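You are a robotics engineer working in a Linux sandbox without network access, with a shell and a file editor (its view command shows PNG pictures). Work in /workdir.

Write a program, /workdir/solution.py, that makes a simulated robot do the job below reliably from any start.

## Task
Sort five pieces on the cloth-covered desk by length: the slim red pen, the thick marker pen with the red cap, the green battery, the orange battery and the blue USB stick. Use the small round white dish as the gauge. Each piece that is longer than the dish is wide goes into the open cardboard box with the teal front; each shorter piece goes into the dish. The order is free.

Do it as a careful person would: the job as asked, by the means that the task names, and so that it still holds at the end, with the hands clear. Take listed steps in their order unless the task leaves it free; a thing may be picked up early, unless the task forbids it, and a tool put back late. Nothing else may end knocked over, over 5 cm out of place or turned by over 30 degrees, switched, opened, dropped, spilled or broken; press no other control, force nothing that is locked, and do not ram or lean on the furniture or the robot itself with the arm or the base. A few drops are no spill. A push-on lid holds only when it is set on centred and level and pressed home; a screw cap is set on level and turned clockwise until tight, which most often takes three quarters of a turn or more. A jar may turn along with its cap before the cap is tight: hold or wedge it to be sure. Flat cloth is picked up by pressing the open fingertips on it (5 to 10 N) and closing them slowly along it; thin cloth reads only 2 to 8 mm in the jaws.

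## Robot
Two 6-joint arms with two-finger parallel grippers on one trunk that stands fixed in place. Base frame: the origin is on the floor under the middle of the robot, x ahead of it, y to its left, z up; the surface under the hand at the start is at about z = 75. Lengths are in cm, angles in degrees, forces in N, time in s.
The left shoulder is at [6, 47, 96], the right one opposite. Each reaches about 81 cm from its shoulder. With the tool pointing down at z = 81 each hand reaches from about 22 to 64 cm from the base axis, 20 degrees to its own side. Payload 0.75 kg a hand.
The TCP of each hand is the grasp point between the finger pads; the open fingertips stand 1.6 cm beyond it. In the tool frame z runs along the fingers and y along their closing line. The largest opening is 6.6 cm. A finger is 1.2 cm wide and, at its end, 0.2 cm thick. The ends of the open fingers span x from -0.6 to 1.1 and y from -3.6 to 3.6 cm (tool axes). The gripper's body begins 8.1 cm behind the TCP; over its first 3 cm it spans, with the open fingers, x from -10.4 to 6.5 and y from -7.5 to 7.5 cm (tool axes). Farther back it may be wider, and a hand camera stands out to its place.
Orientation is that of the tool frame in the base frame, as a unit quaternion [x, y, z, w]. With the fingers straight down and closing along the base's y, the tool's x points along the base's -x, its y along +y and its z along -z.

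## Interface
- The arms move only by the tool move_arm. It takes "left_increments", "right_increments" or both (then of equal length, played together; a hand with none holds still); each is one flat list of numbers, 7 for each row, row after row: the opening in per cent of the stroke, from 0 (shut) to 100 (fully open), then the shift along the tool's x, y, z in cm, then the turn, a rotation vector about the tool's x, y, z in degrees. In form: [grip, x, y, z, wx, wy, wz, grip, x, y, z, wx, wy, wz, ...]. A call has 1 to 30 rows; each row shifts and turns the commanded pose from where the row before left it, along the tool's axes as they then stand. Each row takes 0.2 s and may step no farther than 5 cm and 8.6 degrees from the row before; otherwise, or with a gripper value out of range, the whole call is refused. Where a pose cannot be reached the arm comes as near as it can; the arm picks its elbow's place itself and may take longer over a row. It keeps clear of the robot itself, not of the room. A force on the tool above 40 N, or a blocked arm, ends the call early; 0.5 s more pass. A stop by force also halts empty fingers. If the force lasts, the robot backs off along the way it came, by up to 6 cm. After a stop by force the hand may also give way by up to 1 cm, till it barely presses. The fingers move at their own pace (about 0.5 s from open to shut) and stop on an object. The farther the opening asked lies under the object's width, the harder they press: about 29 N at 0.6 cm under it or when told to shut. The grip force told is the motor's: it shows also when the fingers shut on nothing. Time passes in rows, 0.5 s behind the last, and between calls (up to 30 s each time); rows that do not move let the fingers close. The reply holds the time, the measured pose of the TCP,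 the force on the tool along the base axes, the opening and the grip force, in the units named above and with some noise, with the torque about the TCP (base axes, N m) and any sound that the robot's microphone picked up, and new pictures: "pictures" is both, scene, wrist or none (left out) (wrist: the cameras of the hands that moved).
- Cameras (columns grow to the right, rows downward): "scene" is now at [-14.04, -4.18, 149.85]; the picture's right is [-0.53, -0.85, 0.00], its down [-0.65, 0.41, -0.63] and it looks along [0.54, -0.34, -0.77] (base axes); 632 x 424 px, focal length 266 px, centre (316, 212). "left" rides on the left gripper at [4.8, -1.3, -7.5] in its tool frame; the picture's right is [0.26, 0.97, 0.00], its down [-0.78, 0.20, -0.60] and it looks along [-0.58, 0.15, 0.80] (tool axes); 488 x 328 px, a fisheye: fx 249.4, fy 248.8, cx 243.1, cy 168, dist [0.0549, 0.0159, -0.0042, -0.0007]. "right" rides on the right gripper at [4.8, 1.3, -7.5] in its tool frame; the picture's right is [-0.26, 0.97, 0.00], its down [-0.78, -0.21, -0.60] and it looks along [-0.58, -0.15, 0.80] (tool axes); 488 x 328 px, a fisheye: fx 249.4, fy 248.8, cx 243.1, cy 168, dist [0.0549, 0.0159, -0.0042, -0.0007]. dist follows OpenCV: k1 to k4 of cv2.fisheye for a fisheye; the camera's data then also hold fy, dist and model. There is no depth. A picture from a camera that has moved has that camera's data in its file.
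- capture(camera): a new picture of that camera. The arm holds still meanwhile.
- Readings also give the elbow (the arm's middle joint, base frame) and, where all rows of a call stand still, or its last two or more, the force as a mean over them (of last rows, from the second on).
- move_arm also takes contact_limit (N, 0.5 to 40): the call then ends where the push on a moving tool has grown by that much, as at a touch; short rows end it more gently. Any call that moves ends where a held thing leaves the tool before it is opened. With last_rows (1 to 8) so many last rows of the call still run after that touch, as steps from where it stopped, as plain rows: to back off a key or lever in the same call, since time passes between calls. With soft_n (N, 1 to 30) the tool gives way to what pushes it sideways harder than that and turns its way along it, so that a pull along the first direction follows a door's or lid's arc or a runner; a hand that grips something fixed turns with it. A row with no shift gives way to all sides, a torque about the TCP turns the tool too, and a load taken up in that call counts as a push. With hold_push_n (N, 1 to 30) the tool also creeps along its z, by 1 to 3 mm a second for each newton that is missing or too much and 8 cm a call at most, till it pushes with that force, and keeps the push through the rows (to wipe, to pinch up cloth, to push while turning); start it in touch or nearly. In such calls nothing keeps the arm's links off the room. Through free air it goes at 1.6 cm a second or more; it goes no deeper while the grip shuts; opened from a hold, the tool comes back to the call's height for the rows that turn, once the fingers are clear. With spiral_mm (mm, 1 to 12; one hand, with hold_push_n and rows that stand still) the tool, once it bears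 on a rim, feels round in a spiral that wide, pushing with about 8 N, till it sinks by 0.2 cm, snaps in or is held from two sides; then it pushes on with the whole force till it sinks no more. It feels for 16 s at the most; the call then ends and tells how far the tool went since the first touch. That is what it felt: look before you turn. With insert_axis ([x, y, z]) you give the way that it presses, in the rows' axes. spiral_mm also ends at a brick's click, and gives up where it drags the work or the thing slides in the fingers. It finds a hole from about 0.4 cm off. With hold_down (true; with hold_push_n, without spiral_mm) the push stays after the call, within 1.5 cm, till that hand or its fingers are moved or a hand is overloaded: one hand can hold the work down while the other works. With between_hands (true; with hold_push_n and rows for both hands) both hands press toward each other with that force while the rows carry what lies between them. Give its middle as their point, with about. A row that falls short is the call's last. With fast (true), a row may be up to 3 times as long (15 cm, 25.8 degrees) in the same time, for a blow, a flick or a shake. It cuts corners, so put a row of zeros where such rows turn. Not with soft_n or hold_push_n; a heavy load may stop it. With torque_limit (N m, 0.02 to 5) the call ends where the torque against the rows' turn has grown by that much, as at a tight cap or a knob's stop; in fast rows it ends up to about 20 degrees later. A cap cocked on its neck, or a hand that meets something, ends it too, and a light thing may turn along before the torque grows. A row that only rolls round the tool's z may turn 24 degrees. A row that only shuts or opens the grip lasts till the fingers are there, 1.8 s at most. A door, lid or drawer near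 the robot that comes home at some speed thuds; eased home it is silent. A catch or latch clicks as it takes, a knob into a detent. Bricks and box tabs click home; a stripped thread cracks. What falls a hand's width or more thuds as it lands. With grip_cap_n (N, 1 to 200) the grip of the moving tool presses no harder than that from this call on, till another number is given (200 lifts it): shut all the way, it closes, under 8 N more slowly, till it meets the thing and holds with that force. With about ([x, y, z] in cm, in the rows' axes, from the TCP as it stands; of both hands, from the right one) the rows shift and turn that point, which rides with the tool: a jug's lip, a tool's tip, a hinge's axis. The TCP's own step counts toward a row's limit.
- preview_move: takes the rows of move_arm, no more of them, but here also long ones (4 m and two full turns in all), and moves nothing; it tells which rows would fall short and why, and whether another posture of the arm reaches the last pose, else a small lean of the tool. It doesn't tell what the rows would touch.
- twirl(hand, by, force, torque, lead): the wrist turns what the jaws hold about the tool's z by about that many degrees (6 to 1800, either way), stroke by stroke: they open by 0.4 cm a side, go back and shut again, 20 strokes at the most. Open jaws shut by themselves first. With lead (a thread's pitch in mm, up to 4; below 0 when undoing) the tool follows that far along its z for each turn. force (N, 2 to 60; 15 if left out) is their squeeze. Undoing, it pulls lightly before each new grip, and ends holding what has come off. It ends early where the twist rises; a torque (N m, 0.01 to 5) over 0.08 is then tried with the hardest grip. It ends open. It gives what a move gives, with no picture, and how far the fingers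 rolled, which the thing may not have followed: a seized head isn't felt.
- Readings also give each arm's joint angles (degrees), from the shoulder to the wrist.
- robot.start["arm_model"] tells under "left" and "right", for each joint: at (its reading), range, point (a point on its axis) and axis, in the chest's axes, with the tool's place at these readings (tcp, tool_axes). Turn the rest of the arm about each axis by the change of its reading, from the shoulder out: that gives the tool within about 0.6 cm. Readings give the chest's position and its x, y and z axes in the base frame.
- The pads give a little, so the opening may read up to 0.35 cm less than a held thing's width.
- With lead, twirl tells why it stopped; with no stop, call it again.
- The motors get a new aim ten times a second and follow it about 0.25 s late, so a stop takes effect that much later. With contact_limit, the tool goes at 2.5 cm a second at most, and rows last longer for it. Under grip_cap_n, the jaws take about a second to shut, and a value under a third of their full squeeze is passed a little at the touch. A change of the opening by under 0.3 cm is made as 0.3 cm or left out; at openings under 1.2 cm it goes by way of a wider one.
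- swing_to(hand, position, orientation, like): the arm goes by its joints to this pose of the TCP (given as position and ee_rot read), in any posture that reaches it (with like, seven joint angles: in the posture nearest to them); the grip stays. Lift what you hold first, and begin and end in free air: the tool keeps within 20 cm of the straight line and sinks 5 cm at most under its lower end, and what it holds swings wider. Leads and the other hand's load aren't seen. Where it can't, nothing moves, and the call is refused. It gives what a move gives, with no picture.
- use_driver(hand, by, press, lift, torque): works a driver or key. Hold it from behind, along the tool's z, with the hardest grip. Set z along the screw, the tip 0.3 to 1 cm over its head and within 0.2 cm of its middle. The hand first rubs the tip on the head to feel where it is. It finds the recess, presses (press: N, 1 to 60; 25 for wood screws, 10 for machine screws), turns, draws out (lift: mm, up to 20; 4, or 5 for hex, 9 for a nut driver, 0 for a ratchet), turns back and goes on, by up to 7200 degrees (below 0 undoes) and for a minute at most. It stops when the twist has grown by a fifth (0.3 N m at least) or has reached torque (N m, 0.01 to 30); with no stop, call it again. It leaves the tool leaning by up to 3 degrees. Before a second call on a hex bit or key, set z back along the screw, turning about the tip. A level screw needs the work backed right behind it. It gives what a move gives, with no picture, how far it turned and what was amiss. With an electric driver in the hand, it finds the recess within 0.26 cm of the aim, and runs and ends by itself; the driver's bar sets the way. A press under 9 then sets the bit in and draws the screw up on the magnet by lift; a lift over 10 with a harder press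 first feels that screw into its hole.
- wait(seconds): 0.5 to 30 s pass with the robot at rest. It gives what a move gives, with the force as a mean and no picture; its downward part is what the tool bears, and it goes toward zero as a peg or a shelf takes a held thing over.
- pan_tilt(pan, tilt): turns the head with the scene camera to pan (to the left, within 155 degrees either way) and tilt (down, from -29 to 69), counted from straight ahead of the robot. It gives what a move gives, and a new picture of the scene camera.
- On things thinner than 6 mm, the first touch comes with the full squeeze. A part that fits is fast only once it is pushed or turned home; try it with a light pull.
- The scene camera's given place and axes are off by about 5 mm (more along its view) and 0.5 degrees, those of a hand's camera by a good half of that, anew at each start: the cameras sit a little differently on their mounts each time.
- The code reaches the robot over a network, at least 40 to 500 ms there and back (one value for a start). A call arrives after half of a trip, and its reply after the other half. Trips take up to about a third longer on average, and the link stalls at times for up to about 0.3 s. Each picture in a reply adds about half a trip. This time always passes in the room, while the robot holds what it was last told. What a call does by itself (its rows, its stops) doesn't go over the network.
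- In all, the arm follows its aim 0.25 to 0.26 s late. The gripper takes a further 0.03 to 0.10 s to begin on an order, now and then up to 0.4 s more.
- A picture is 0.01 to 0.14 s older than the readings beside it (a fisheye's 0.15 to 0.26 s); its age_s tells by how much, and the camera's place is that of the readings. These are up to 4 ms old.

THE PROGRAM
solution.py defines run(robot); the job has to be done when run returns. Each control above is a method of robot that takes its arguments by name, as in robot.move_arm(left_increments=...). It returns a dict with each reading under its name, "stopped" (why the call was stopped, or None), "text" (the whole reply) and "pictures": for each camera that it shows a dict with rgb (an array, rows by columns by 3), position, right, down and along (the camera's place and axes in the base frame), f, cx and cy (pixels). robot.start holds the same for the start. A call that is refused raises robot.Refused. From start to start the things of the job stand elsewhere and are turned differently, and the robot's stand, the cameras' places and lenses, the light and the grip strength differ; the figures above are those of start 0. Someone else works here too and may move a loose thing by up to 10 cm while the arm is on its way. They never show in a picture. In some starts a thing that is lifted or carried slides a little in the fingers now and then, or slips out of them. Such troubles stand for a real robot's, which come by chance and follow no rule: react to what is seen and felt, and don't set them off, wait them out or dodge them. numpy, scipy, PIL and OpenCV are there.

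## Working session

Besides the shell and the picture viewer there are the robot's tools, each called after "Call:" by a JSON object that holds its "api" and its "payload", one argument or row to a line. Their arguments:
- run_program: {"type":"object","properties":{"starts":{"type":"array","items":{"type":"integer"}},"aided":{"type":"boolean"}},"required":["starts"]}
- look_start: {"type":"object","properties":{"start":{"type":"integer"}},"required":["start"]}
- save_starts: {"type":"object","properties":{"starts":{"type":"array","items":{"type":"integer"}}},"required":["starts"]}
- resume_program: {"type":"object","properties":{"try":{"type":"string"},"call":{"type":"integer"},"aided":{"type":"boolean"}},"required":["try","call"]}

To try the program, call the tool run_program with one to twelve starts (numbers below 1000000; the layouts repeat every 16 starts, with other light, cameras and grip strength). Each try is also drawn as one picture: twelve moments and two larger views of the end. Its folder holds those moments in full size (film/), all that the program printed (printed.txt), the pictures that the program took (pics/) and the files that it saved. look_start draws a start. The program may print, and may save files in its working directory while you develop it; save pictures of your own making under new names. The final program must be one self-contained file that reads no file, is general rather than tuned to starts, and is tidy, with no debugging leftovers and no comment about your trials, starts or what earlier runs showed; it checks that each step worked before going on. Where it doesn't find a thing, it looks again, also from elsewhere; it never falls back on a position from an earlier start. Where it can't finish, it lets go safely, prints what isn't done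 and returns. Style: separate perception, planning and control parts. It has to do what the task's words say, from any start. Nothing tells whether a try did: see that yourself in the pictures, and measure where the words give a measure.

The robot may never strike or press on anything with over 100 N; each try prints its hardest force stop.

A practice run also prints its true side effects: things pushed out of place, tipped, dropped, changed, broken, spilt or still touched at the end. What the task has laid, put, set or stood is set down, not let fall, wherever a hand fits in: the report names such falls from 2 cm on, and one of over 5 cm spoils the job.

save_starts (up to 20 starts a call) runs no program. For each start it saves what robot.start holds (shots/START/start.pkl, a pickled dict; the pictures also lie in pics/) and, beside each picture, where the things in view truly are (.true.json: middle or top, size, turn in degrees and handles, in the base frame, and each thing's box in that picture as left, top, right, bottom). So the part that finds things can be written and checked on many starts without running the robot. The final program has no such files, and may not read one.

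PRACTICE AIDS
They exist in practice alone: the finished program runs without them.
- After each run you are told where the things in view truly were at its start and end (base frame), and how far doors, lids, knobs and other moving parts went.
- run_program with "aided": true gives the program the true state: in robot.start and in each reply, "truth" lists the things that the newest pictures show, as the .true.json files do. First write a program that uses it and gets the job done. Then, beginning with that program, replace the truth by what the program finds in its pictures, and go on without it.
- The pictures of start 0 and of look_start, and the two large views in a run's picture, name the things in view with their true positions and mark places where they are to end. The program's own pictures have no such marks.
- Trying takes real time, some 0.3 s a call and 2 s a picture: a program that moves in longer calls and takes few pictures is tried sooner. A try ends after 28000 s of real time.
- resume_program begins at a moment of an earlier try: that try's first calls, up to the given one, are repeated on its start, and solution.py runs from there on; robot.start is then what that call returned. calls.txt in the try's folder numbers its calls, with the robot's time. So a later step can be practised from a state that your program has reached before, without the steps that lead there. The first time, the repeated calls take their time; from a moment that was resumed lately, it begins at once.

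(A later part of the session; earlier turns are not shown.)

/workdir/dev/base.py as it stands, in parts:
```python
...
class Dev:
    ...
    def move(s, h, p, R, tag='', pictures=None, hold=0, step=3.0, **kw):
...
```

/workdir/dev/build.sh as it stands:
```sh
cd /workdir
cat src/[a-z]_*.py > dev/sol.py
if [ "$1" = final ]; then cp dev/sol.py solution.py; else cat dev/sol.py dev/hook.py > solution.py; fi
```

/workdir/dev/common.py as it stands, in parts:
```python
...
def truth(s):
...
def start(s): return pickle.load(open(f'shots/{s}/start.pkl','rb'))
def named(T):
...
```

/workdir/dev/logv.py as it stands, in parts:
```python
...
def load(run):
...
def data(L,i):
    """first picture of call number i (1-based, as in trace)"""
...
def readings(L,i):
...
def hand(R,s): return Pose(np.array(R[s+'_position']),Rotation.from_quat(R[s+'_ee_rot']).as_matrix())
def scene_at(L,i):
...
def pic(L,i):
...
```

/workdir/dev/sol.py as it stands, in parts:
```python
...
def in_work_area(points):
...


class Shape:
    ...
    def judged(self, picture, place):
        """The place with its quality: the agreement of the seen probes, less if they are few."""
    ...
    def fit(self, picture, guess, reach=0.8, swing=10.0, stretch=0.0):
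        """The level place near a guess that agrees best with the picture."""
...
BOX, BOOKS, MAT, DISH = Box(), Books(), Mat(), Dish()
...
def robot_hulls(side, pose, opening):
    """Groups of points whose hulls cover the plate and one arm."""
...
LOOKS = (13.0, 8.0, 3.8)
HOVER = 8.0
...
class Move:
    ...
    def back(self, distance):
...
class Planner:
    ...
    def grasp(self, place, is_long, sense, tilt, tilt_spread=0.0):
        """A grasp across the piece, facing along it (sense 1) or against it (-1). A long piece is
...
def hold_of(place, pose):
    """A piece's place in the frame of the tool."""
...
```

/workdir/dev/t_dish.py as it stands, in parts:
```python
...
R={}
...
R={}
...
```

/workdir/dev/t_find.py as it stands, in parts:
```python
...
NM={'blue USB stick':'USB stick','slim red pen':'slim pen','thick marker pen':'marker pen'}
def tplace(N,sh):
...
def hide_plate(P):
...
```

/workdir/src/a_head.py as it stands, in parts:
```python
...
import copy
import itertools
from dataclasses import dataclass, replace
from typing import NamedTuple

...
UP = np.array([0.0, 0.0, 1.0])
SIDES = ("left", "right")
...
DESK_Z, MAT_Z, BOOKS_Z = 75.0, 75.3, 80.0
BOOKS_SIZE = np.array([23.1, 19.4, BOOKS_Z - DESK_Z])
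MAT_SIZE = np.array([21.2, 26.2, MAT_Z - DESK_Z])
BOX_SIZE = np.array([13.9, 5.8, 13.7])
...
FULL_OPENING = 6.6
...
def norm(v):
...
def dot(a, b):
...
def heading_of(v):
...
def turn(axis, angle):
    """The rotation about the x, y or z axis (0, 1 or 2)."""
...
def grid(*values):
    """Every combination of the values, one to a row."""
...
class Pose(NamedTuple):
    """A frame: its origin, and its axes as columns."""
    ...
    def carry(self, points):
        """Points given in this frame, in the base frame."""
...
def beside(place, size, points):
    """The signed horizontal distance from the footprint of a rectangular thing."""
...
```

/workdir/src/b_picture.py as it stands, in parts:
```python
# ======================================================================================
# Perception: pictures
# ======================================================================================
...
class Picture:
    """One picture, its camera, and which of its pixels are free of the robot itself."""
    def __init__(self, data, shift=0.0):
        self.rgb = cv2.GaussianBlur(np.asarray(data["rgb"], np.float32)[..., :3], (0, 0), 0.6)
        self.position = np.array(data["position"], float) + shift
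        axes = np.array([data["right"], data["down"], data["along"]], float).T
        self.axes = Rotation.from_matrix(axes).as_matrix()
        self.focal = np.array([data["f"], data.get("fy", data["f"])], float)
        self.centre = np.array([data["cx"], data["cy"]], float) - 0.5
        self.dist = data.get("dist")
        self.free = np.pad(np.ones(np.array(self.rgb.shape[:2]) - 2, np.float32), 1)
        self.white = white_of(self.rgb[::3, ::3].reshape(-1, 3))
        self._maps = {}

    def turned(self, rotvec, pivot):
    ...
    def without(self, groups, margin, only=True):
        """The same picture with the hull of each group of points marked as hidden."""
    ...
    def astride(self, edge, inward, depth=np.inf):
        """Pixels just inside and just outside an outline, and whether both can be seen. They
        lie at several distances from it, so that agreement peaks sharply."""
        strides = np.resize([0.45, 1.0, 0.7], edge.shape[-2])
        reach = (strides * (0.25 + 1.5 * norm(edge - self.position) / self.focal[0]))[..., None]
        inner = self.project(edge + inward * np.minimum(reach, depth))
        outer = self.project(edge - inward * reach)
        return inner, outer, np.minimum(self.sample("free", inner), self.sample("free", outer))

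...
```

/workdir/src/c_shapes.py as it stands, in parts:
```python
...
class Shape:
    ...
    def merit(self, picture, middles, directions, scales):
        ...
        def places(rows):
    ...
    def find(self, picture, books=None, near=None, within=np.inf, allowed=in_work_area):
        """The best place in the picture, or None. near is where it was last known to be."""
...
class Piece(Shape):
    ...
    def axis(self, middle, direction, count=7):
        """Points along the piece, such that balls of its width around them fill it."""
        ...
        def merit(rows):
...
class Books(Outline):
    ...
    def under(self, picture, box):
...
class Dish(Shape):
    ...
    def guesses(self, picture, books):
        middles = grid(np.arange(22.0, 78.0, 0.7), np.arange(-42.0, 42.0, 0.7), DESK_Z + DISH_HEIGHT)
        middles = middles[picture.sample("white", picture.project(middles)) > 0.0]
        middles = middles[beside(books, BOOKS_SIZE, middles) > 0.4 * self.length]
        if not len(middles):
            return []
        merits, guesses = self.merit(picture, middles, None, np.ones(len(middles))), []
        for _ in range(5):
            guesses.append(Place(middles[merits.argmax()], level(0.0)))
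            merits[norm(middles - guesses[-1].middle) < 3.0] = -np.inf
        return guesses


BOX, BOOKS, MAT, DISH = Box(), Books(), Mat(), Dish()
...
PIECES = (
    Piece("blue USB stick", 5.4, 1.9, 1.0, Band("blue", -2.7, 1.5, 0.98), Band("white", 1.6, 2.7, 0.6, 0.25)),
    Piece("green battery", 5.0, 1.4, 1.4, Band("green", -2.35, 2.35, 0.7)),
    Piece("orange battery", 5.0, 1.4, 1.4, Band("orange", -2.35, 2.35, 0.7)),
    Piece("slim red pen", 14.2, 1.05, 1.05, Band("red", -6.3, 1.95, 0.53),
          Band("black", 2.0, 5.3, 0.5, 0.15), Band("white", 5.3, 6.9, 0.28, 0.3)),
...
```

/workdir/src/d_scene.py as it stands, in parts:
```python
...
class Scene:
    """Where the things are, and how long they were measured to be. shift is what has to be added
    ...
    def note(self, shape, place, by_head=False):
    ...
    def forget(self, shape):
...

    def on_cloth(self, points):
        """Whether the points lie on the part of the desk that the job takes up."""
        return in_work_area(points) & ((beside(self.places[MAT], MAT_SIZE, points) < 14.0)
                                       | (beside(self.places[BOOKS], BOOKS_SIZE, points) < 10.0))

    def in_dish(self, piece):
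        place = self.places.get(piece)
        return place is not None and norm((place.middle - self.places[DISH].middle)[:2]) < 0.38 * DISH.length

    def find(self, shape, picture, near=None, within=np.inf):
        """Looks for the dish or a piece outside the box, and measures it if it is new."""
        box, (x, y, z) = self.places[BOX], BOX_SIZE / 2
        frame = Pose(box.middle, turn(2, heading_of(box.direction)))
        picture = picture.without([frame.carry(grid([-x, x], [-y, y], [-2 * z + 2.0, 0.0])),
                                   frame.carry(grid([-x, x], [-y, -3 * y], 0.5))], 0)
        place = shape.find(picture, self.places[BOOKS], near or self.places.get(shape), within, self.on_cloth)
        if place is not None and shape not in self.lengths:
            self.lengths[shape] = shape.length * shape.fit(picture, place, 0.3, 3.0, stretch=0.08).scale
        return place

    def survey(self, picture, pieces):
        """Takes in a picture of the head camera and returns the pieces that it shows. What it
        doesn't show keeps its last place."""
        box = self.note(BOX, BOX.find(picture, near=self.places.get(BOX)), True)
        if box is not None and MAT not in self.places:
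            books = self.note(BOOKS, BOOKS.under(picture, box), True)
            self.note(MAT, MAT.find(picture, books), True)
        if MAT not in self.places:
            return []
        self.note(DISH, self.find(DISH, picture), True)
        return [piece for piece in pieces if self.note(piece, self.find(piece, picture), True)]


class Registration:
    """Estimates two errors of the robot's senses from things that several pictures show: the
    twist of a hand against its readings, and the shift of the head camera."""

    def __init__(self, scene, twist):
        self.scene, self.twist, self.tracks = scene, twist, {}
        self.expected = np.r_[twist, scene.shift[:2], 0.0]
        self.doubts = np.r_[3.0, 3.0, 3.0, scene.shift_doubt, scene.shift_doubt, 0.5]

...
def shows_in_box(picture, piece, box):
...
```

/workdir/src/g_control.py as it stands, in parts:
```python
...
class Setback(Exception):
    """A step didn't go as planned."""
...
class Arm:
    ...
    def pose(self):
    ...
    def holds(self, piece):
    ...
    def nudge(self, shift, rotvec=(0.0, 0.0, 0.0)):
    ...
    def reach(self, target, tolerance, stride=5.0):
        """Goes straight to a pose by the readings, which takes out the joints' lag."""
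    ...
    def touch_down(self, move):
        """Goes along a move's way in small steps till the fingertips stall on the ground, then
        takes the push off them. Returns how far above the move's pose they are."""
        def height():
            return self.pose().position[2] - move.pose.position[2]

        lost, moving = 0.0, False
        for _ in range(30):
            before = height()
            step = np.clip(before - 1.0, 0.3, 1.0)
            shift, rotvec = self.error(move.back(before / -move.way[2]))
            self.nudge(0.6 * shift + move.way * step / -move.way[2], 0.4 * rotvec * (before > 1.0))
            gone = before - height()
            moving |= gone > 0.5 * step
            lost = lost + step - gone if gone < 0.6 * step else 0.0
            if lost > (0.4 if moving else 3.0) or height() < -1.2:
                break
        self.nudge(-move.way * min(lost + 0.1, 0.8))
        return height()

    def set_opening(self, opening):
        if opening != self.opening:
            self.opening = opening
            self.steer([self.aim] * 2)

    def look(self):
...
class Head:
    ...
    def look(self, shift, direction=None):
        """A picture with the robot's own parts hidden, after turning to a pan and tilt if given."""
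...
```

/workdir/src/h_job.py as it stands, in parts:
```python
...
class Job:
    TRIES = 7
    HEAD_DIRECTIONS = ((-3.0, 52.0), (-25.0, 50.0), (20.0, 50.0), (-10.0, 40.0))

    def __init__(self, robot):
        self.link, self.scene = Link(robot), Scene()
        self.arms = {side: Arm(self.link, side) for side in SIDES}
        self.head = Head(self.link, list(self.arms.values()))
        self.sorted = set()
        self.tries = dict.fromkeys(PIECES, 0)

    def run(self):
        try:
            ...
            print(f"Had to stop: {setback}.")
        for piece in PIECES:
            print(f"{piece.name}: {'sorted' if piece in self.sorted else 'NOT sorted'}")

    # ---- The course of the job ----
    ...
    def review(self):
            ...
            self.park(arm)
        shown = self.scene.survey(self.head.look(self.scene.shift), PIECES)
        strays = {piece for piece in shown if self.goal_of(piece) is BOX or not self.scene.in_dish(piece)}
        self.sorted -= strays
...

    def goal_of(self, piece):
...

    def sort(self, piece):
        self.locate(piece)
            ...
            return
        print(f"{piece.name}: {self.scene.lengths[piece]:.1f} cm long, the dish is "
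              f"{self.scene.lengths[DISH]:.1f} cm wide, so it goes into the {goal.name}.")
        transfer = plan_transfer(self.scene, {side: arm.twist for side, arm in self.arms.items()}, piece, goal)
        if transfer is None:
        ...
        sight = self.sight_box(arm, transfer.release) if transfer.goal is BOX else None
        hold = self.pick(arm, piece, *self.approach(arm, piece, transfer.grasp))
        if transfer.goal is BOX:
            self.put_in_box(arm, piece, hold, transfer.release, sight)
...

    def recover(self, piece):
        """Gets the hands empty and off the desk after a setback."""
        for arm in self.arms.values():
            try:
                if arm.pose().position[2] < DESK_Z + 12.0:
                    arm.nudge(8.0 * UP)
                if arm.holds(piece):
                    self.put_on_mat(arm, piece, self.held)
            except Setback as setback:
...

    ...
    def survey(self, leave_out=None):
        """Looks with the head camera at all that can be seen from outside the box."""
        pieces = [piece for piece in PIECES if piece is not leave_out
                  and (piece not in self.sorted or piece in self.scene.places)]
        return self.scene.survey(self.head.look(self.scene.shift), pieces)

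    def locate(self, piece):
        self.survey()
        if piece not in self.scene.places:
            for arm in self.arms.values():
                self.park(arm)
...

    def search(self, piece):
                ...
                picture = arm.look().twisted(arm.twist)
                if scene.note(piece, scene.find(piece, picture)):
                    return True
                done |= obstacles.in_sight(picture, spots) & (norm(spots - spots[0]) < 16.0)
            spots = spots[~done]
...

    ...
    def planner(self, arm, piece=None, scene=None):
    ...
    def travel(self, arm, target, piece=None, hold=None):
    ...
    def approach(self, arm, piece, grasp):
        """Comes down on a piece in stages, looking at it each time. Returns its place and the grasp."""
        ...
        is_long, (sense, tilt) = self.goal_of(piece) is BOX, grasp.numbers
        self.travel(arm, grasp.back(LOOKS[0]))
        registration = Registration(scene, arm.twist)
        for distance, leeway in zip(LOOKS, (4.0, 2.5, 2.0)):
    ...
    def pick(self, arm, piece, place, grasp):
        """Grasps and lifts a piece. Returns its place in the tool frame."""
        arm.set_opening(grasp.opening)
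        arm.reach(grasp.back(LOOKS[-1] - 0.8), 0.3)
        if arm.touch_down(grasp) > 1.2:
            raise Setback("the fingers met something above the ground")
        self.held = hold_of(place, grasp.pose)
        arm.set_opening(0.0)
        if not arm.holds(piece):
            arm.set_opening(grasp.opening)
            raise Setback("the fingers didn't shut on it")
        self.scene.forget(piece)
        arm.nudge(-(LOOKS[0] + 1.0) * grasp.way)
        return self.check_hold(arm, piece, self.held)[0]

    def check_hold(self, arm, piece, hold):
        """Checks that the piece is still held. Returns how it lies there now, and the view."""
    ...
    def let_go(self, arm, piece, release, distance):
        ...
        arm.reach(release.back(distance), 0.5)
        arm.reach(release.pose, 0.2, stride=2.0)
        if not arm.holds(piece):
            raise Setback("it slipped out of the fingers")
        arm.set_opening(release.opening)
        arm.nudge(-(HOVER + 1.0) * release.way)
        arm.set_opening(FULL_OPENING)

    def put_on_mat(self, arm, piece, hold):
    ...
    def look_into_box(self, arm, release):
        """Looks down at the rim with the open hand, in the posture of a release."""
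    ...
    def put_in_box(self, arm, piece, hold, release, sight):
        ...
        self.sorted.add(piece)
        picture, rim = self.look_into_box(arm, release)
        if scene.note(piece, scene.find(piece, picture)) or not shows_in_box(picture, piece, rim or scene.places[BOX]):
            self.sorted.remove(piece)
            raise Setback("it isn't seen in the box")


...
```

```bash
cd /workdir; python - <<'E'
def sub(f,a,b):
    s=open(f).read(); assert s.count(a)==1,(f,a,s.count(a)); open(f,'w').write(s.replace(a,b))
sub('src/b_picture.py','''        self._maps = {}
''','''        self.leeway, self._maps = 0.25, {}

    def coarse(self):
        """The same picture, more forgiving of outlines that are a little out of place."""
        other = copy.copy(self)
        other.leeway = 0.6
        return other
''')
sub('src/b_picture.py','strides * (0.25 + 1.5','strides * (self.leeway + 1.5')
sub('src/c_shapes.py','merits, guesses = self.merit(picture, middles, None, np.ones(len(middles))), []','merits, guesses = self.merit(picture.coarse(), middles, None, np.ones(len(middles))), []')
E
sh dev/build.sh; cat > dev/t_false.py <<'E'
from logv import *
for p in PIECES: p.good_enough=0.3
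def go(P,books,true,tag):
    for p in PIECES:
        Q=P
        if true.get(p) is not None: Q=P.without([p.axis(true[p].middle,true[p].direction)],int(2.2*P.focal[0]/norm(true[p].middle-P.position))+2)
        f=p.find(Q,books)
        if f and f.quality>0.48: print(tag,p.name,(f.middle-books.middle).round(0),'q%.2f seen %.2f'%(f.quality,f.seen))
for s in range(56):
    st=start(s); N=named(truth(s)); P=Picture(st['pictures']['scene']); hide_plate(P)
    go(P,BOOKS.under(P,BOX.find(P)),{p:tplace(N,p) for p in PIECES if NM.get(p.name,p.name) in N},'s%d'%s)
L=load('007')
for i in range(3,len(L)+1):
    if L[i-1][2].get('pictures') and i<240:
        c,P=pic(L,i); sc=scene_at(L,i+1); go(P,sc.places[BOOKS],sc.places,'%d%s'%(i,c[0]))
E
python dev/t_false.py | paste - - | cut -c1-200; python dev/t_dish.py | grep -e 208 -e new -e '^65' -e '^78'
```

```text
s0 slim red pen [-13.   8.  -4.] q0.49 seen 0.50	s0 thick marker pen [-8. 56. -4.] q0.57 seen 0.74
s1 green battery [ 18. -26.  -4.] q0.94 seen 1.00	s2 green battery [ 18. -26.  -4.] q0.88 seen 1.00
s3 green battery [ 18. -26.  -4.] q0.96 seen 1.00	s4 green battery [ 19. -26.  -4.] q0.78 seen 1.00
s5 green battery [ 19. -26.  -4.] q0.95 seen 1.00	s5 slim red pen [-15.  11.  -4.] q0.53 seen 0.75
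s6 green battery [ 3. 50. -4.] q0.62 seen 1.00	s7 green battery [ 19. -27.  -4.] q0.92 seen 1.00
s9 green battery [ 18. -26.  -4.] q0.93 seen 1.00	s10 green battery [ 18. -26.  -4.] q0.95 seen 1.00
s10 slim red pen [-15.   9.  -4.] q0.52 seen 0.74	s11 green battery [ 18. -27.  -4.] q0.84 seen 1.00
s12 green battery [ 17. -25.  -4.] q0.96 seen 1.00	s13 green battery [ 18. -26.  -4.] q0.49 seen 1.00
s14 green battery [ 18. -25.  -4.] q0.94 seen 1.00	s15 green battery [ 19. -26.  -4.] q0.92 seen 1.00
s16 green battery [ 4. 50. -4.] q0.63 seen 1.00	s16 slim red pen [ 7. 64. -4.] q0.49 seen 1.00
s16 thick marker pen [-6. 56. -4.] q0.57 seen 0.81	s17 green battery [ 18. -26.  -4.] q0.89 seen 1.00
s18 green battery [ 19. -26.  -4.] q0.76 seen 1.00	s19 green battery [ 18. -27.  -4.] q0.96 seen 1.00
s20 green battery [ 18. -26.  -4.] q0.72 seen 1.00	s21 green battery [ 18. -26.  -4.] q0.92 seen 1.00
s21 slim red pen [-15.  11.  -4.] q0.51 seen 0.78	s22 green battery [ 4. 50. -4.] q0.54 seen 1.00
s23 green battery [ 18. -26.  -4.] q0.86 seen 1.00	s24 green battery [ 3. 51. -4.] q0.60 seen 1.00
s25 green battery [ 19. -27.  -4.] q0.68 seen 1.00	s26 green battery [ 18. -27.  -4.] q0.95 seen 1.00
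s26 slim red pen [-15.   9.  -4.] q0.53 seen 0.69	s27 green battery [ 19. -27.  -4.] q0.95 seen 1.00
s28 blue USB stick [ 1. 66. -4.] q0.51 seen 1.00	s28 green battery [ 18. -27.  -4.] q0.93 seen 1.00
s29 green battery [ 18. -25.  -4.] q0.73 seen 1.00	s30 green battery [ 19. -26.  -4.] q0.78 seen 1.00
s31 green battery [ 19. -25.  -4.] q0.76 seen 1.00	s31 thick marker pen [-6. 56. -4.] q0.60 seen 0.70
s32 green battery [ 4. 51. -4.] q0.70 seen 1.00	s32 slim red pen [-12.   8.  -4.] q0.49 seen 0.52
s32 thick marker pen [-6. 57. -4.] q0.56 seen 0.80	s33 green battery [ 18. -27.  -4.] q0.91 seen 1.00
s33 thick marker pen [ 3. 62. -4.] q0.58 seen 1.00	s34 green battery [ 18. -26.  -4.] q0.90 seen 1.00
s35 green battery [ 18. -26.  -4.] q0.84 seen 1.00	s36 green battery [ 18. -26.  -4.] q0.94 seen 1.00
s37 green battery [ 18. -26.  -4.] q0.77 seen 1.00	s37 slim red pen [-15.  11.  -4.] q0.50 seen 0.78
s38 green battery [ 2. 51. -4.] q0.49 seen 1.00	s39 green battery [ 19. -27.  -4.] q0.66 seen 1.00
s40 green battery [ 3. 51. -4.] q0.58 seen 1.00	s41 green battery [ 19. -26.  -4.] q0.85 seen 1.00
s42 green battery [ 18. -26.  -4.] q0.83 seen 1.00	s42 slim red pen [-15.   9.  -4.] q0.52 seen 0.69
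s43 green battery [ 19. -26.  -4.] q0.92 seen 1.00	s44 green battery [ 19. -26.  -4.] q0.96 seen 1.00
s45 green battery [ 19. -26.  -4.] q0.92 seen 1.00	s46 green battery [ 18. -26.  -4.] q0.75 seen 1.00
s47 green battery [ 18. -26.  -4.] q0.94 seen 1.00	s48 green battery [ 3. 51. -4.] q0.66 seen 1.00
s49 green battery [ 18. -26.  -4.] q0.96 seen 1.00	s50 green battery [ 18. -26.  -4.] q0.88 seen 1.00
s51 green battery [ 19. -26.  -4.] q0.75 seen 1.00	s52 green battery [ 18. -26.  -4.] q0.93 seen 1.00
s53 green battery [ 18. -26.  -4.] q0.93 seen 1.00	s55 green battery [ 18. -26.  -4.] q0.95 seen 1.00
3s green battery [ 18. -25.  -4.] q0.95 seen 1.00	4s green battery [ 18. -25.  -4.] q0.94 seen 1.00
28l slim red pen [-18.  24.  -4.] q0.48 seen 0.57	30s green battery [ 18. -25.  -4.] q0.93 seen 1.00
42s green battery [ 18. -25.  -4.] q0.94 seen 1.00	45l green battery [ 18. -28.  -4.] q0.86 seen 1.00
67s green battery [ 18. -25.  -4.] q0.94 seen 1.00	68l green battery [17. 19. -4.] q0.64 seen 0.67
79s green battery [ 18. -25.  -4.] q0.93 seen 1.00	81l blue USB stick [ 1. 51. -4.] q0.50 seen 0.76
84l blue USB stick [-2. 48. -4.] q0.62 seen 0.62	104s green battery [ 18. -25.  -4.] q0.94 seen 1.00
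117s green battery [ 18. -25.  -4.] q0.94 seen 1.00	120r green battery [ 9. 61. -4.] q0.74 seen 1.00
121s green battery [ 4. 50. -4.] q0.65 seen 1.00	123r orange battery [-2. -9.  1.] q0.51 seen 0.62
124s green battery [ 4. 50. -4.] q0.66 seen 1.00	126r green battery [10. 59. -4.] q0.70 seen 1.00
126r orange battery [22. 29. -4.] q0.78 seen 0.76	127s green battery [ 4. 50. -4.] q0.65 seen 1.00
128s green battery [ 4. 50. -4.] q0.65 seen 1.00	130r green battery [ 9. 61. -4.] q0.73 seen 1.00
131s green battery [ 4. 50. -4.] q0.64 seen 1.00	134s green battery [ 4. 50. -4.] q0.66 seen 1.00
136r green battery [10. 60. -4.] q0.70 seen 1.00	136r orange battery [22. 29. -4.] q0.77 seen 0.76
137s green battery [ 4. 50. -4.] q0.66 seen 1.00	138s green battery [ 4. 50. -4.] q0.65 seen 1.00
140r green battery [ 9. 61. -4.] q0.71 seen 1.00	141s green battery [ 4. 50. -4.] q0.64 seen 1.00
144r green battery [ 4. 52. -4.] q0.52 seen 1.00	144r slim red pen [-1. 70. -4.] q0.50 seen 0.58
144r thick marker pen [-1. 65. -4.] q0.56 seen 0.69	151r thick marker pen [-13.  19.  -4.] q0.54 seen 0.59
169s green battery [ 18. -25.  -4.] q0.94 seen 1.00	169s thick marker pen [27. -9. -4.] q0.65 seen 1.00
170r green battery [ 7. 59. -4.] q0.74 seen 1.00	181r green battery [ 8. 61. -4.] q0.71 seen 1.00
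181r thick marker pen [ 8. 22. -4.] q0.57 seen 0.41	182s green battery [ 4. 50. -4.] q0.64 seen 1.00
184r green battery [ 9. 61. -4.] q0.73 seen 1.00	185s green battery [ 4. 50. -4.] q0.64 seen 1.00
188s green battery [ 4. 50. -4.] q0.64 seen 1.00	190r green battery [10. 60. -4.] q0.74 seen 1.00
190r orange battery [22. 30. -4.] q0.73 seen 0.67	191s green battery [ 4. 50. -4.] q0.65 seen 1.00
192s green battery [ 4. 50. -4.] q0.64 seen 1.00	194r green battery [ 9. 61. -4.] q0.74 seen 1.00
194r slim red pen [-8. 26. -4.] q0.48 seen 0.48	195s green battery [ 4. 50. -4.] q0.64 seen 1.00
198s green battery [ 4. 50. -4.] q0.64 seen 1.00	200r green battery [ 9. 61. -4.] q0.70 seen 1.00
201s green battery [ 4. 50. -4.] q0.64 seen 1.00	205s green battery [ 18. -25.  -4.] q0.94 seen 1.00
206s green battery [ 18. -25.  -4.] q0.94 seen 1.00	208l green battery [ 18. -26.  -4.] q0.82 seen 1.00
223s green battery [ 18. -25.  -4.] q0.94 seen 1.00	223s slim red pen [-1. 70. -4.] q0.65 seen 0.46
223s thick marker pen [-1. 62. -4.] q0.50 seen 0.90	
65 left | 0.40 0.44
78 left | 0.90 0.34
208 left | 0.82 0.21
new [0.61 0.65 0.65 0.65 0.66 0.66 0.66 0.66 0.67 0.67 0.68 0.69] [0.42 0.42 0.42 0.42 0.43 0.44 0.44 0.45 0.47 0.49 0.49 0.51]
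```

```bash
cd /workdir; python - <<'E'
def sub(f,a,b):
    s=open(f).read(); assert s.count(a)==1,(f,a,s.count(a)); open(f,'w').write(s.replace(a,b))
s=open('src/d_scene.py').read()
i=s.index('    def on_cloth(self'); j=s.index('class Registration')
s=s[:i]+'''    def on_cloth(self, points):
        """Whether the points lie on the part of the desk that the job takes up."""
        around_dish = norm(points - self.places[DISH].middle) < 9.0 if DISH in self.places else False
        return in_work_area(points) & (around_dish | (beside(self.places[MAT], MAT_SIZE, points) < 9.5)
                                       | (beside(self.places[BOOKS], BOOKS_SIZE, points) < 10.0))

    def in_dish(self, piece):
        place = self.places.get(piece)
        return place is not None and norm((place.middle - self.places[DISH].middle)[:2]) < 0.38 * DISH.length

    def find(self, shape, picture, near=None, within=np.inf):
        """Looks for the dish or a piece outside the box, and measures it if it is new."""
        box, (x, y, z) = self.places[BOX], BOX_SIZE / 2
        frame = Pose(box.middle, turn(2, heading_of(box.direction)))
        picture = picture.without([frame.carry(grid([-x, x], [-y, y], [-2 * z + 2.0, 0.0])),
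                                   frame.carry(grid([-x, x], [-y, -3 * y], 0.5))], 0)
        near, allowed = near or self.places.get(shape), self.on_cloth
        if shape is DISH:
            within, allowed = min(within, 13.0), in_work_area
        place = shape.find(picture, self.places[BOOKS], near, within, allowed)
        if place is not None and shape not in self.lengths:
            self.lengths[shape] = shape.length * shape.fit(picture, place, 0.3, 3.0, stretch=0.08).scale
        return place

    def refresh(self, shape, picture):
        """Looks for a thing in a picture of the head camera. A thing whose last place is hidden
        is taken to be still there."""
        last = self.places.get(shape)
        if last is not None and shape.judged(picture, last).seen < 0.85:
            return None
        if shape in (BOX, MAT):
            place = shape.find(picture, self.places.get(BOOKS), last)
        else:
            place = self.find(shape, picture)
        least_seen = 0.6 if shape in PIECES or last is None else 0.85
        return self.note(shape, place, True) if place is not None and place.seen > least_seen else None

    def survey(self, picture, pieces):
        """Takes in a picture of the head camera and returns the pieces that it shows."""
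        if self.refresh(BOX, picture) and BOOKS not in self.places:
            self.note(BOOKS, BOOKS.under(picture, self.places[BOX]), True)
        if BOOKS in self.places:
            self.refresh(MAT, picture)
        if MAT not in self.places:
            return []
        self.refresh(DISH, picture)
        return [piece for piece in pieces if self.refresh(piece, picture)]


'''+s[j:]
open('src/d_scene.py','w').write(s)

sub('src/g_control.py','''        self.nudge(-move.way * min(lost + 0.1, 0.8))
''','''        self.nudge(-move.way * min(lost + 0.7, 1.6))
''')
sub('src/g_control.py','''    def set_opening(self, opening):''','''    @contextmanager
    def backing_out(self, move, distance):
        """However the steps in this context end, the hand then goes back along the move's way."""
        try:
            yield
        finally:
            left = dot(self.pose().position - move.back(distance).position, move.way)
            self.nudge(-(max(left, 0.0) + 1.0) * move.way)

    def set_opening(self, opening):''')
sub('src/a_head.py','import itertools\n','import itertools\nfrom contextlib import contextmanager\n')

f='src/h_job.py'
sub(f,'''        self.sorted = set()
''','''        self.sorted, self.held = set(), None
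''')
sub(f,'TRIES = 7','TRIES = 9')
sub(f,'''        for piece in PIECES:
            print(f"{piece.name}: {'sorted' if piece in self.sorted else 'NOT sorted'}")
''','''        for piece in PIECES:
            print(self.verdict(piece))
''')
sub(f,'''    def sort(self, piece):''','''    def verdict(self, piece):
        if piece not in self.sorted:
            return f"NOT DONE: the {piece.name} isn't sorted."
        return (f"The {piece.name} is in the {self.goal_of(piece).name}: it is {self.scene.lengths[piece]:.1f} cm "
                f"long, the dish {self.scene.lengths[DISH]:.1f} cm wide.")

    def sort(self, piece):''')
sub(f,'''        print(f"{piece.name}: {self.scene.lengths[piece]:.1f} cm long, the dish is "
              f"{self.scene.lengths[DISH]:.1f} cm wide, so it goes into the {goal.name}.")
''','')
sub(f,'''        """Gets the hands empty and off the desk after a setback."""
        for arm in self.arms.values():
            try:
                if arm.pose().position[2] < DESK_Z + 12.0:
                    arm.nudge(8.0 * UP)
                if arm.holds(piece):
''','''        """Gets the hands empty after a setback."""
        for arm in self.arms.values():
            try:
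                if arm.holds(piece):
''')
sub(f,'''    def locate(self, piece):
        self.survey()
''','''    def locate(self, piece):
        """Makes sure that a piece has a place. One that a hand has seen from near by is kept."""
        self.survey(leave_out=piece if piece in self.scene.places.keys() - self.scene.by_head else None)
''')
sub(f,'''                if scene.note(piece, scene.find(piece, picture)):
                    return True
''','''                place = scene.find(piece, picture)
                if place is not None and place.quality * place.seen > 0.5:
                    scene.note(piece, place)
                    return True
''')
sub(f,'''        hold = self.pick(arm, piece, *self.approach(arm, piece, transfer.grasp))
''','''        self.travel(arm, transfer.grasp.back(LOOKS[0]))
        with arm.backing_out(transfer.grasp, LOOKS[0]):
            self.pick(arm, piece, *self.approach(arm, piece, transfer.grasp))
        hold, _ = self.check_hold(arm, piece, self.held)
''')
sub(f,'''        self.travel(arm, grasp.back(LOOKS[0]))
        registration''','''        registration''')
sub(f,'''        """Grasps and lifts a piece. Returns its place in the tool frame."""
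        arm.set_opening(grasp.opening)
        arm.reach(grasp.back(LOOKS[-1] - 0.8), 0.3)
        if arm.touch_down(grasp) > 1.2:
            raise Setback("the fingers met something above the ground")
        self.held = hold_of(place, grasp.pose)
        arm.set_opening(0.0)
        if not arm.holds(piece):
            arm.set_opening(grasp.opening)
            raise Setback("the fingers didn't shut on it")
        self.scene.forget(piece)
        arm.nudge(-(LOOKS[0] + 1.0) * grasp.way)
        return self.check_hold(arm, piece, self.held)[0]
''','''        """Sets the fingertips on the ground beside a piece and shuts them on it."""
        self.scene.forget(piece)
        arm.set_opening(grasp.opening)
        arm.reach(grasp.back(LOOKS[-1] - 0.8), 0.3)
        if arm.touch_down(grasp) > 1.2:
            raise Setback("the fingers met something above the ground")
        self.held = hold_of(place, grasp.pose)
        arm.set_opening(0.0)
        if not arm.holds(piece):
            arm.set_opening(grasp.opening)
            raise Setback("the fingers didn't shut on it")
''')
sub(f,'''        arm.reach(release.pose, 0.2, stride=2.0)
        if not arm.holds(piece):
            raise Setback("it slipped out of the fingers")
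        arm.set_opening(release.opening)
        arm.nudge(-(HOVER + 1.0) * release.way)
        arm.set_opening(FULL_OPENING)
''','''        with arm.backing_out(release, distance):
            arm.reach(release.pose, 0.2, stride=2.0)
            if not arm.holds(piece):
                raise Setback("it slipped out of the fingers")
            arm.set_opening(release.opening)
        arm.set_opening(FULL_OPENING)
''')
sub(f,'''        picture, rim = self.look_into_box(arm, release)
        if scene.note(piece, scene.find(piece, picture)) or not shows_in_box(picture, piece, rim or scene.places[BOX]):
            self.sorted.remove(piece)
            raise Setback("it isn't seen in the box")
''','''        picture, rim = self.look_into_box(arm, release)
        if not shows_in_box(picture, piece, rim or planner.obstacles.box) or piece in self.survey():
            self.sorted.remove(piece)
            raise Setback("it isn't seen in the box")
''')
sub(f,'''        pieces = [piece for piece in PIECES if piece is not leave_out
                  and (piece not in self.sorted or piece in self.scene.places)]
        return self.scene.survey(self.head.look(self.scene.shift), pieces)
''','''        return self.scene.survey(self.head.look(self.scene.shift), [piece for piece in PIECES if piece is not leave_out])
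''')
sub(f,'''        shown = self.scene.survey(self.head.look(self.scene.shift), PIECES)
        strays = {piece for piece in shown if''','''        strays = {piece for piece in self.survey() if''')
E
sh dev/build.sh; python dev/t_find.py | tail -14; cat > dev/t_surv.py <<'E'
from logv import *
L=load(sys.argv[1]); sc=Scene(); last={}
for i in range(3,len(L)+1):
    if 'scene' in (L[i-1][2].get('pictures') or {}):
        c,d=data(L,i); R=readings(L,i)
        P=Picture(d).without([h for s in SIDES for h in robot_hulls(s,hand(R,s),R[s+'_width'])],2)
        t=time.time(); sh=sc.survey(P,PIECES); o=''
        for k,p in sc.places.items():
            if k not in last or norm(p.middle-last[k].middle)>0.5: o+=' | %s %s q%.2f s%.2f'%(k.name[:6],p.middle[:2].round(1),p.quality,p.seen)
        last=dict(sc.places); print(i,'%.1fs'%(time.time()-t),''.join(p.name[0] for p in sh),o)
E
python dev/t_surv.py 007 | cut -c1-330
```

```text
35 [-0.02  0.4 ]  | slim red pen [0.89 3.85] 175 q0.82
40 [ 1.56 -0.4 ]  | dish [ 1.04 -0.16] 0 q0.71
47 [0.57 0.19]  | thick marker pen MISSING
49 [ 0.2 -0.9]  | books MISSING
51 [ 0.12 -0.81]  | slim red pen [0.74 4.  ] 179 q0.84
0.5909600257873535
box 56 mean [-0.34  0.13  2.03  0.85  1.01] sd [0.21 0.26 1.18 0.1  0.04] qmin 0.58
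books 53 mean [0.12 0.01 0.45 0.73 1.  ] sd [0.41 0.18 0.76 0.15 0.02] qmin 0.37
dish 56 mean [0.07 0.01 0.   0.72 0.98] sd [0.29 0.18 0.   0.04 0.03] qmin 0.61
blue USB stick 56 mean [ 0.    0.   -0.87  0.93  1.03] sd [0.12 0.12 2.16 0.04 0.03] qmin 0.77
green battery 56 mean [0.04 0.04 0.01 0.95 1.  ] sd [0.12 0.13 2.81 0.02 0.04] qmin 0.87
orange battery 56 mean [ 0.07 -0.03 -0.33  0.91  0.94] sd [0.11 0.09 3.45 0.03 0.05] qmin 0.83
slim red pen 52 mean [ 0.01 -0.05 -0.68  0.85  0.97] sd [0.23 0.12 1.06 0.05 0.03] qmin 0.66
thick marker pen 53 mean [-0.12  0.   -0.43  0.86  0.98] sd [0.2  0.2  0.94 0.04 0.01] qmin 0.76
3 0.6s bgost  | box [ 38.4 -20. ] q0.76 s1.00 | books [ 38.1 -21.4] q0.48 s1.00 | mat [33.9  3.6] q0.70 s0.78 | dish [52.6  0.6] q0.74 s1.00 | blue U [35.1  7.8] q0.96 s1.00 | green  [43.   9.4] q0.95 s1.00 | orange [40.4 -1.5] q0.91 s1.00 | slim r [28.7  0.9] q0.86 s1.00 | thick  [ 24.3 -17.3] q0.81 s0.92
4 0.5s bgost 
30 0.4s gost  | green  [44.2  9.1] q0.96 s1.00 | orange [41.5 -2. ] q0.94 s1.00 | slim r [29.5  0.7] q0.76 s1.00
42 0.4s bgost  | blue U [53.  -0.1] q0.74 s0.85
67 0.4s bost 
79 0.4s gost  | green  [51.  0.] q0.75 s0.86
104 0.5s bgst  | dish [52.   0.4] q0.58 s0.94 | blue U [53.   1.5] q0.70 s1.00
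117 0.4s bgost  | blue U [53.1  0.1] q0.60 s1.00 | orange [54.4  2. ] q0.78 s0.96
121 0.5s bgost 
124 0.2s t 
127 0.5s bgost 
128 0.5s bgost 
131 0.5s bgost 
134 0.2s t 
137 0.5s bgost 
138 0.5s bgost 
141 0.5s bgost 
169 0.5s bgos 
182 0.5s bgos 
185 0.5s bgos 
188 0.2s  
191 0.5s bgos 
192 0.5s bgos 
195 0.5s bgos 
198 0.2s  
201 0.5s bgos 
205 0.5s bgos 
206 0.5s bgos 
223 0.4s bgs 
247 0.3s gs 
277 0.5s bgos  | blue U [52.9  0.1] q0.72 s1.00 | green  [ 28.5 -35.7] q0.82 s0.61 | orange [53.8  2. ] q0.78 s1.00
294 0.5s bos 
314 0.4s bos 
336 0.5s bs  | blue U [52.7 -0.5] q0.72 s1.00
360 0.3s s 
365 0.3s s 
383 0.4s bs  | blue U [52.2 -0.6] q0.83 s1.00
395 0.4s bos  | blue U [51.   0.3] q0.80 s1.00 | orange [52.7  1.6] q0.69 s1.00
417 0.5s bos  | dish [51.2  2. ] q0.63 s1.00 | blue U [50.8  1.2] q0.82 s1.00 | orange [51.9  2.8] q0.72 s1.00
441 0.4s bos 
466 0.3s s 
489 0.5s bs  | dish [50.4  2.3] q0.68 s1.00 | blue U [49.7  1.1] q0.68 s1.00 | slim r [28.9  1. ] q0.79 s1.00
490 0.5s bs 
516 0.4s s 
519 0.3s s 
534 0.3s g  | green  [27.   9.9] q0.91 s1.00
558 0.4s bs 
561 0.5s bgs  | green  [54.2 -1.4] q0.66 s0.73
564 0.4s bs 
581 0.5s gs  | green  [50.7  1.5] q0.78 s1.00
```

```bash
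cd /workdir; python - <<'E'
def sub(f,a,b):
    s=open(f).read(); assert s.count(a)==1,(f,a,s.count(a)); open(f,'w').write(s.replace(a,b))
sub('src/d_scene.py','shape.judged(picture, last).seen < 0.85:','shape.judged(picture, last).seen < 0.87 * last.seen:')
sub('src/d_scene.py','least_seen = 0.6 if shape in PIECES or last is None else 0.85','least_seen = 0.6 if shape in PIECES or last is None else 0.87 * last.seen')
E
sh dev/build.sh; python -c "import solution" ; rm -f trace.txt
```

```text
(no output)
```

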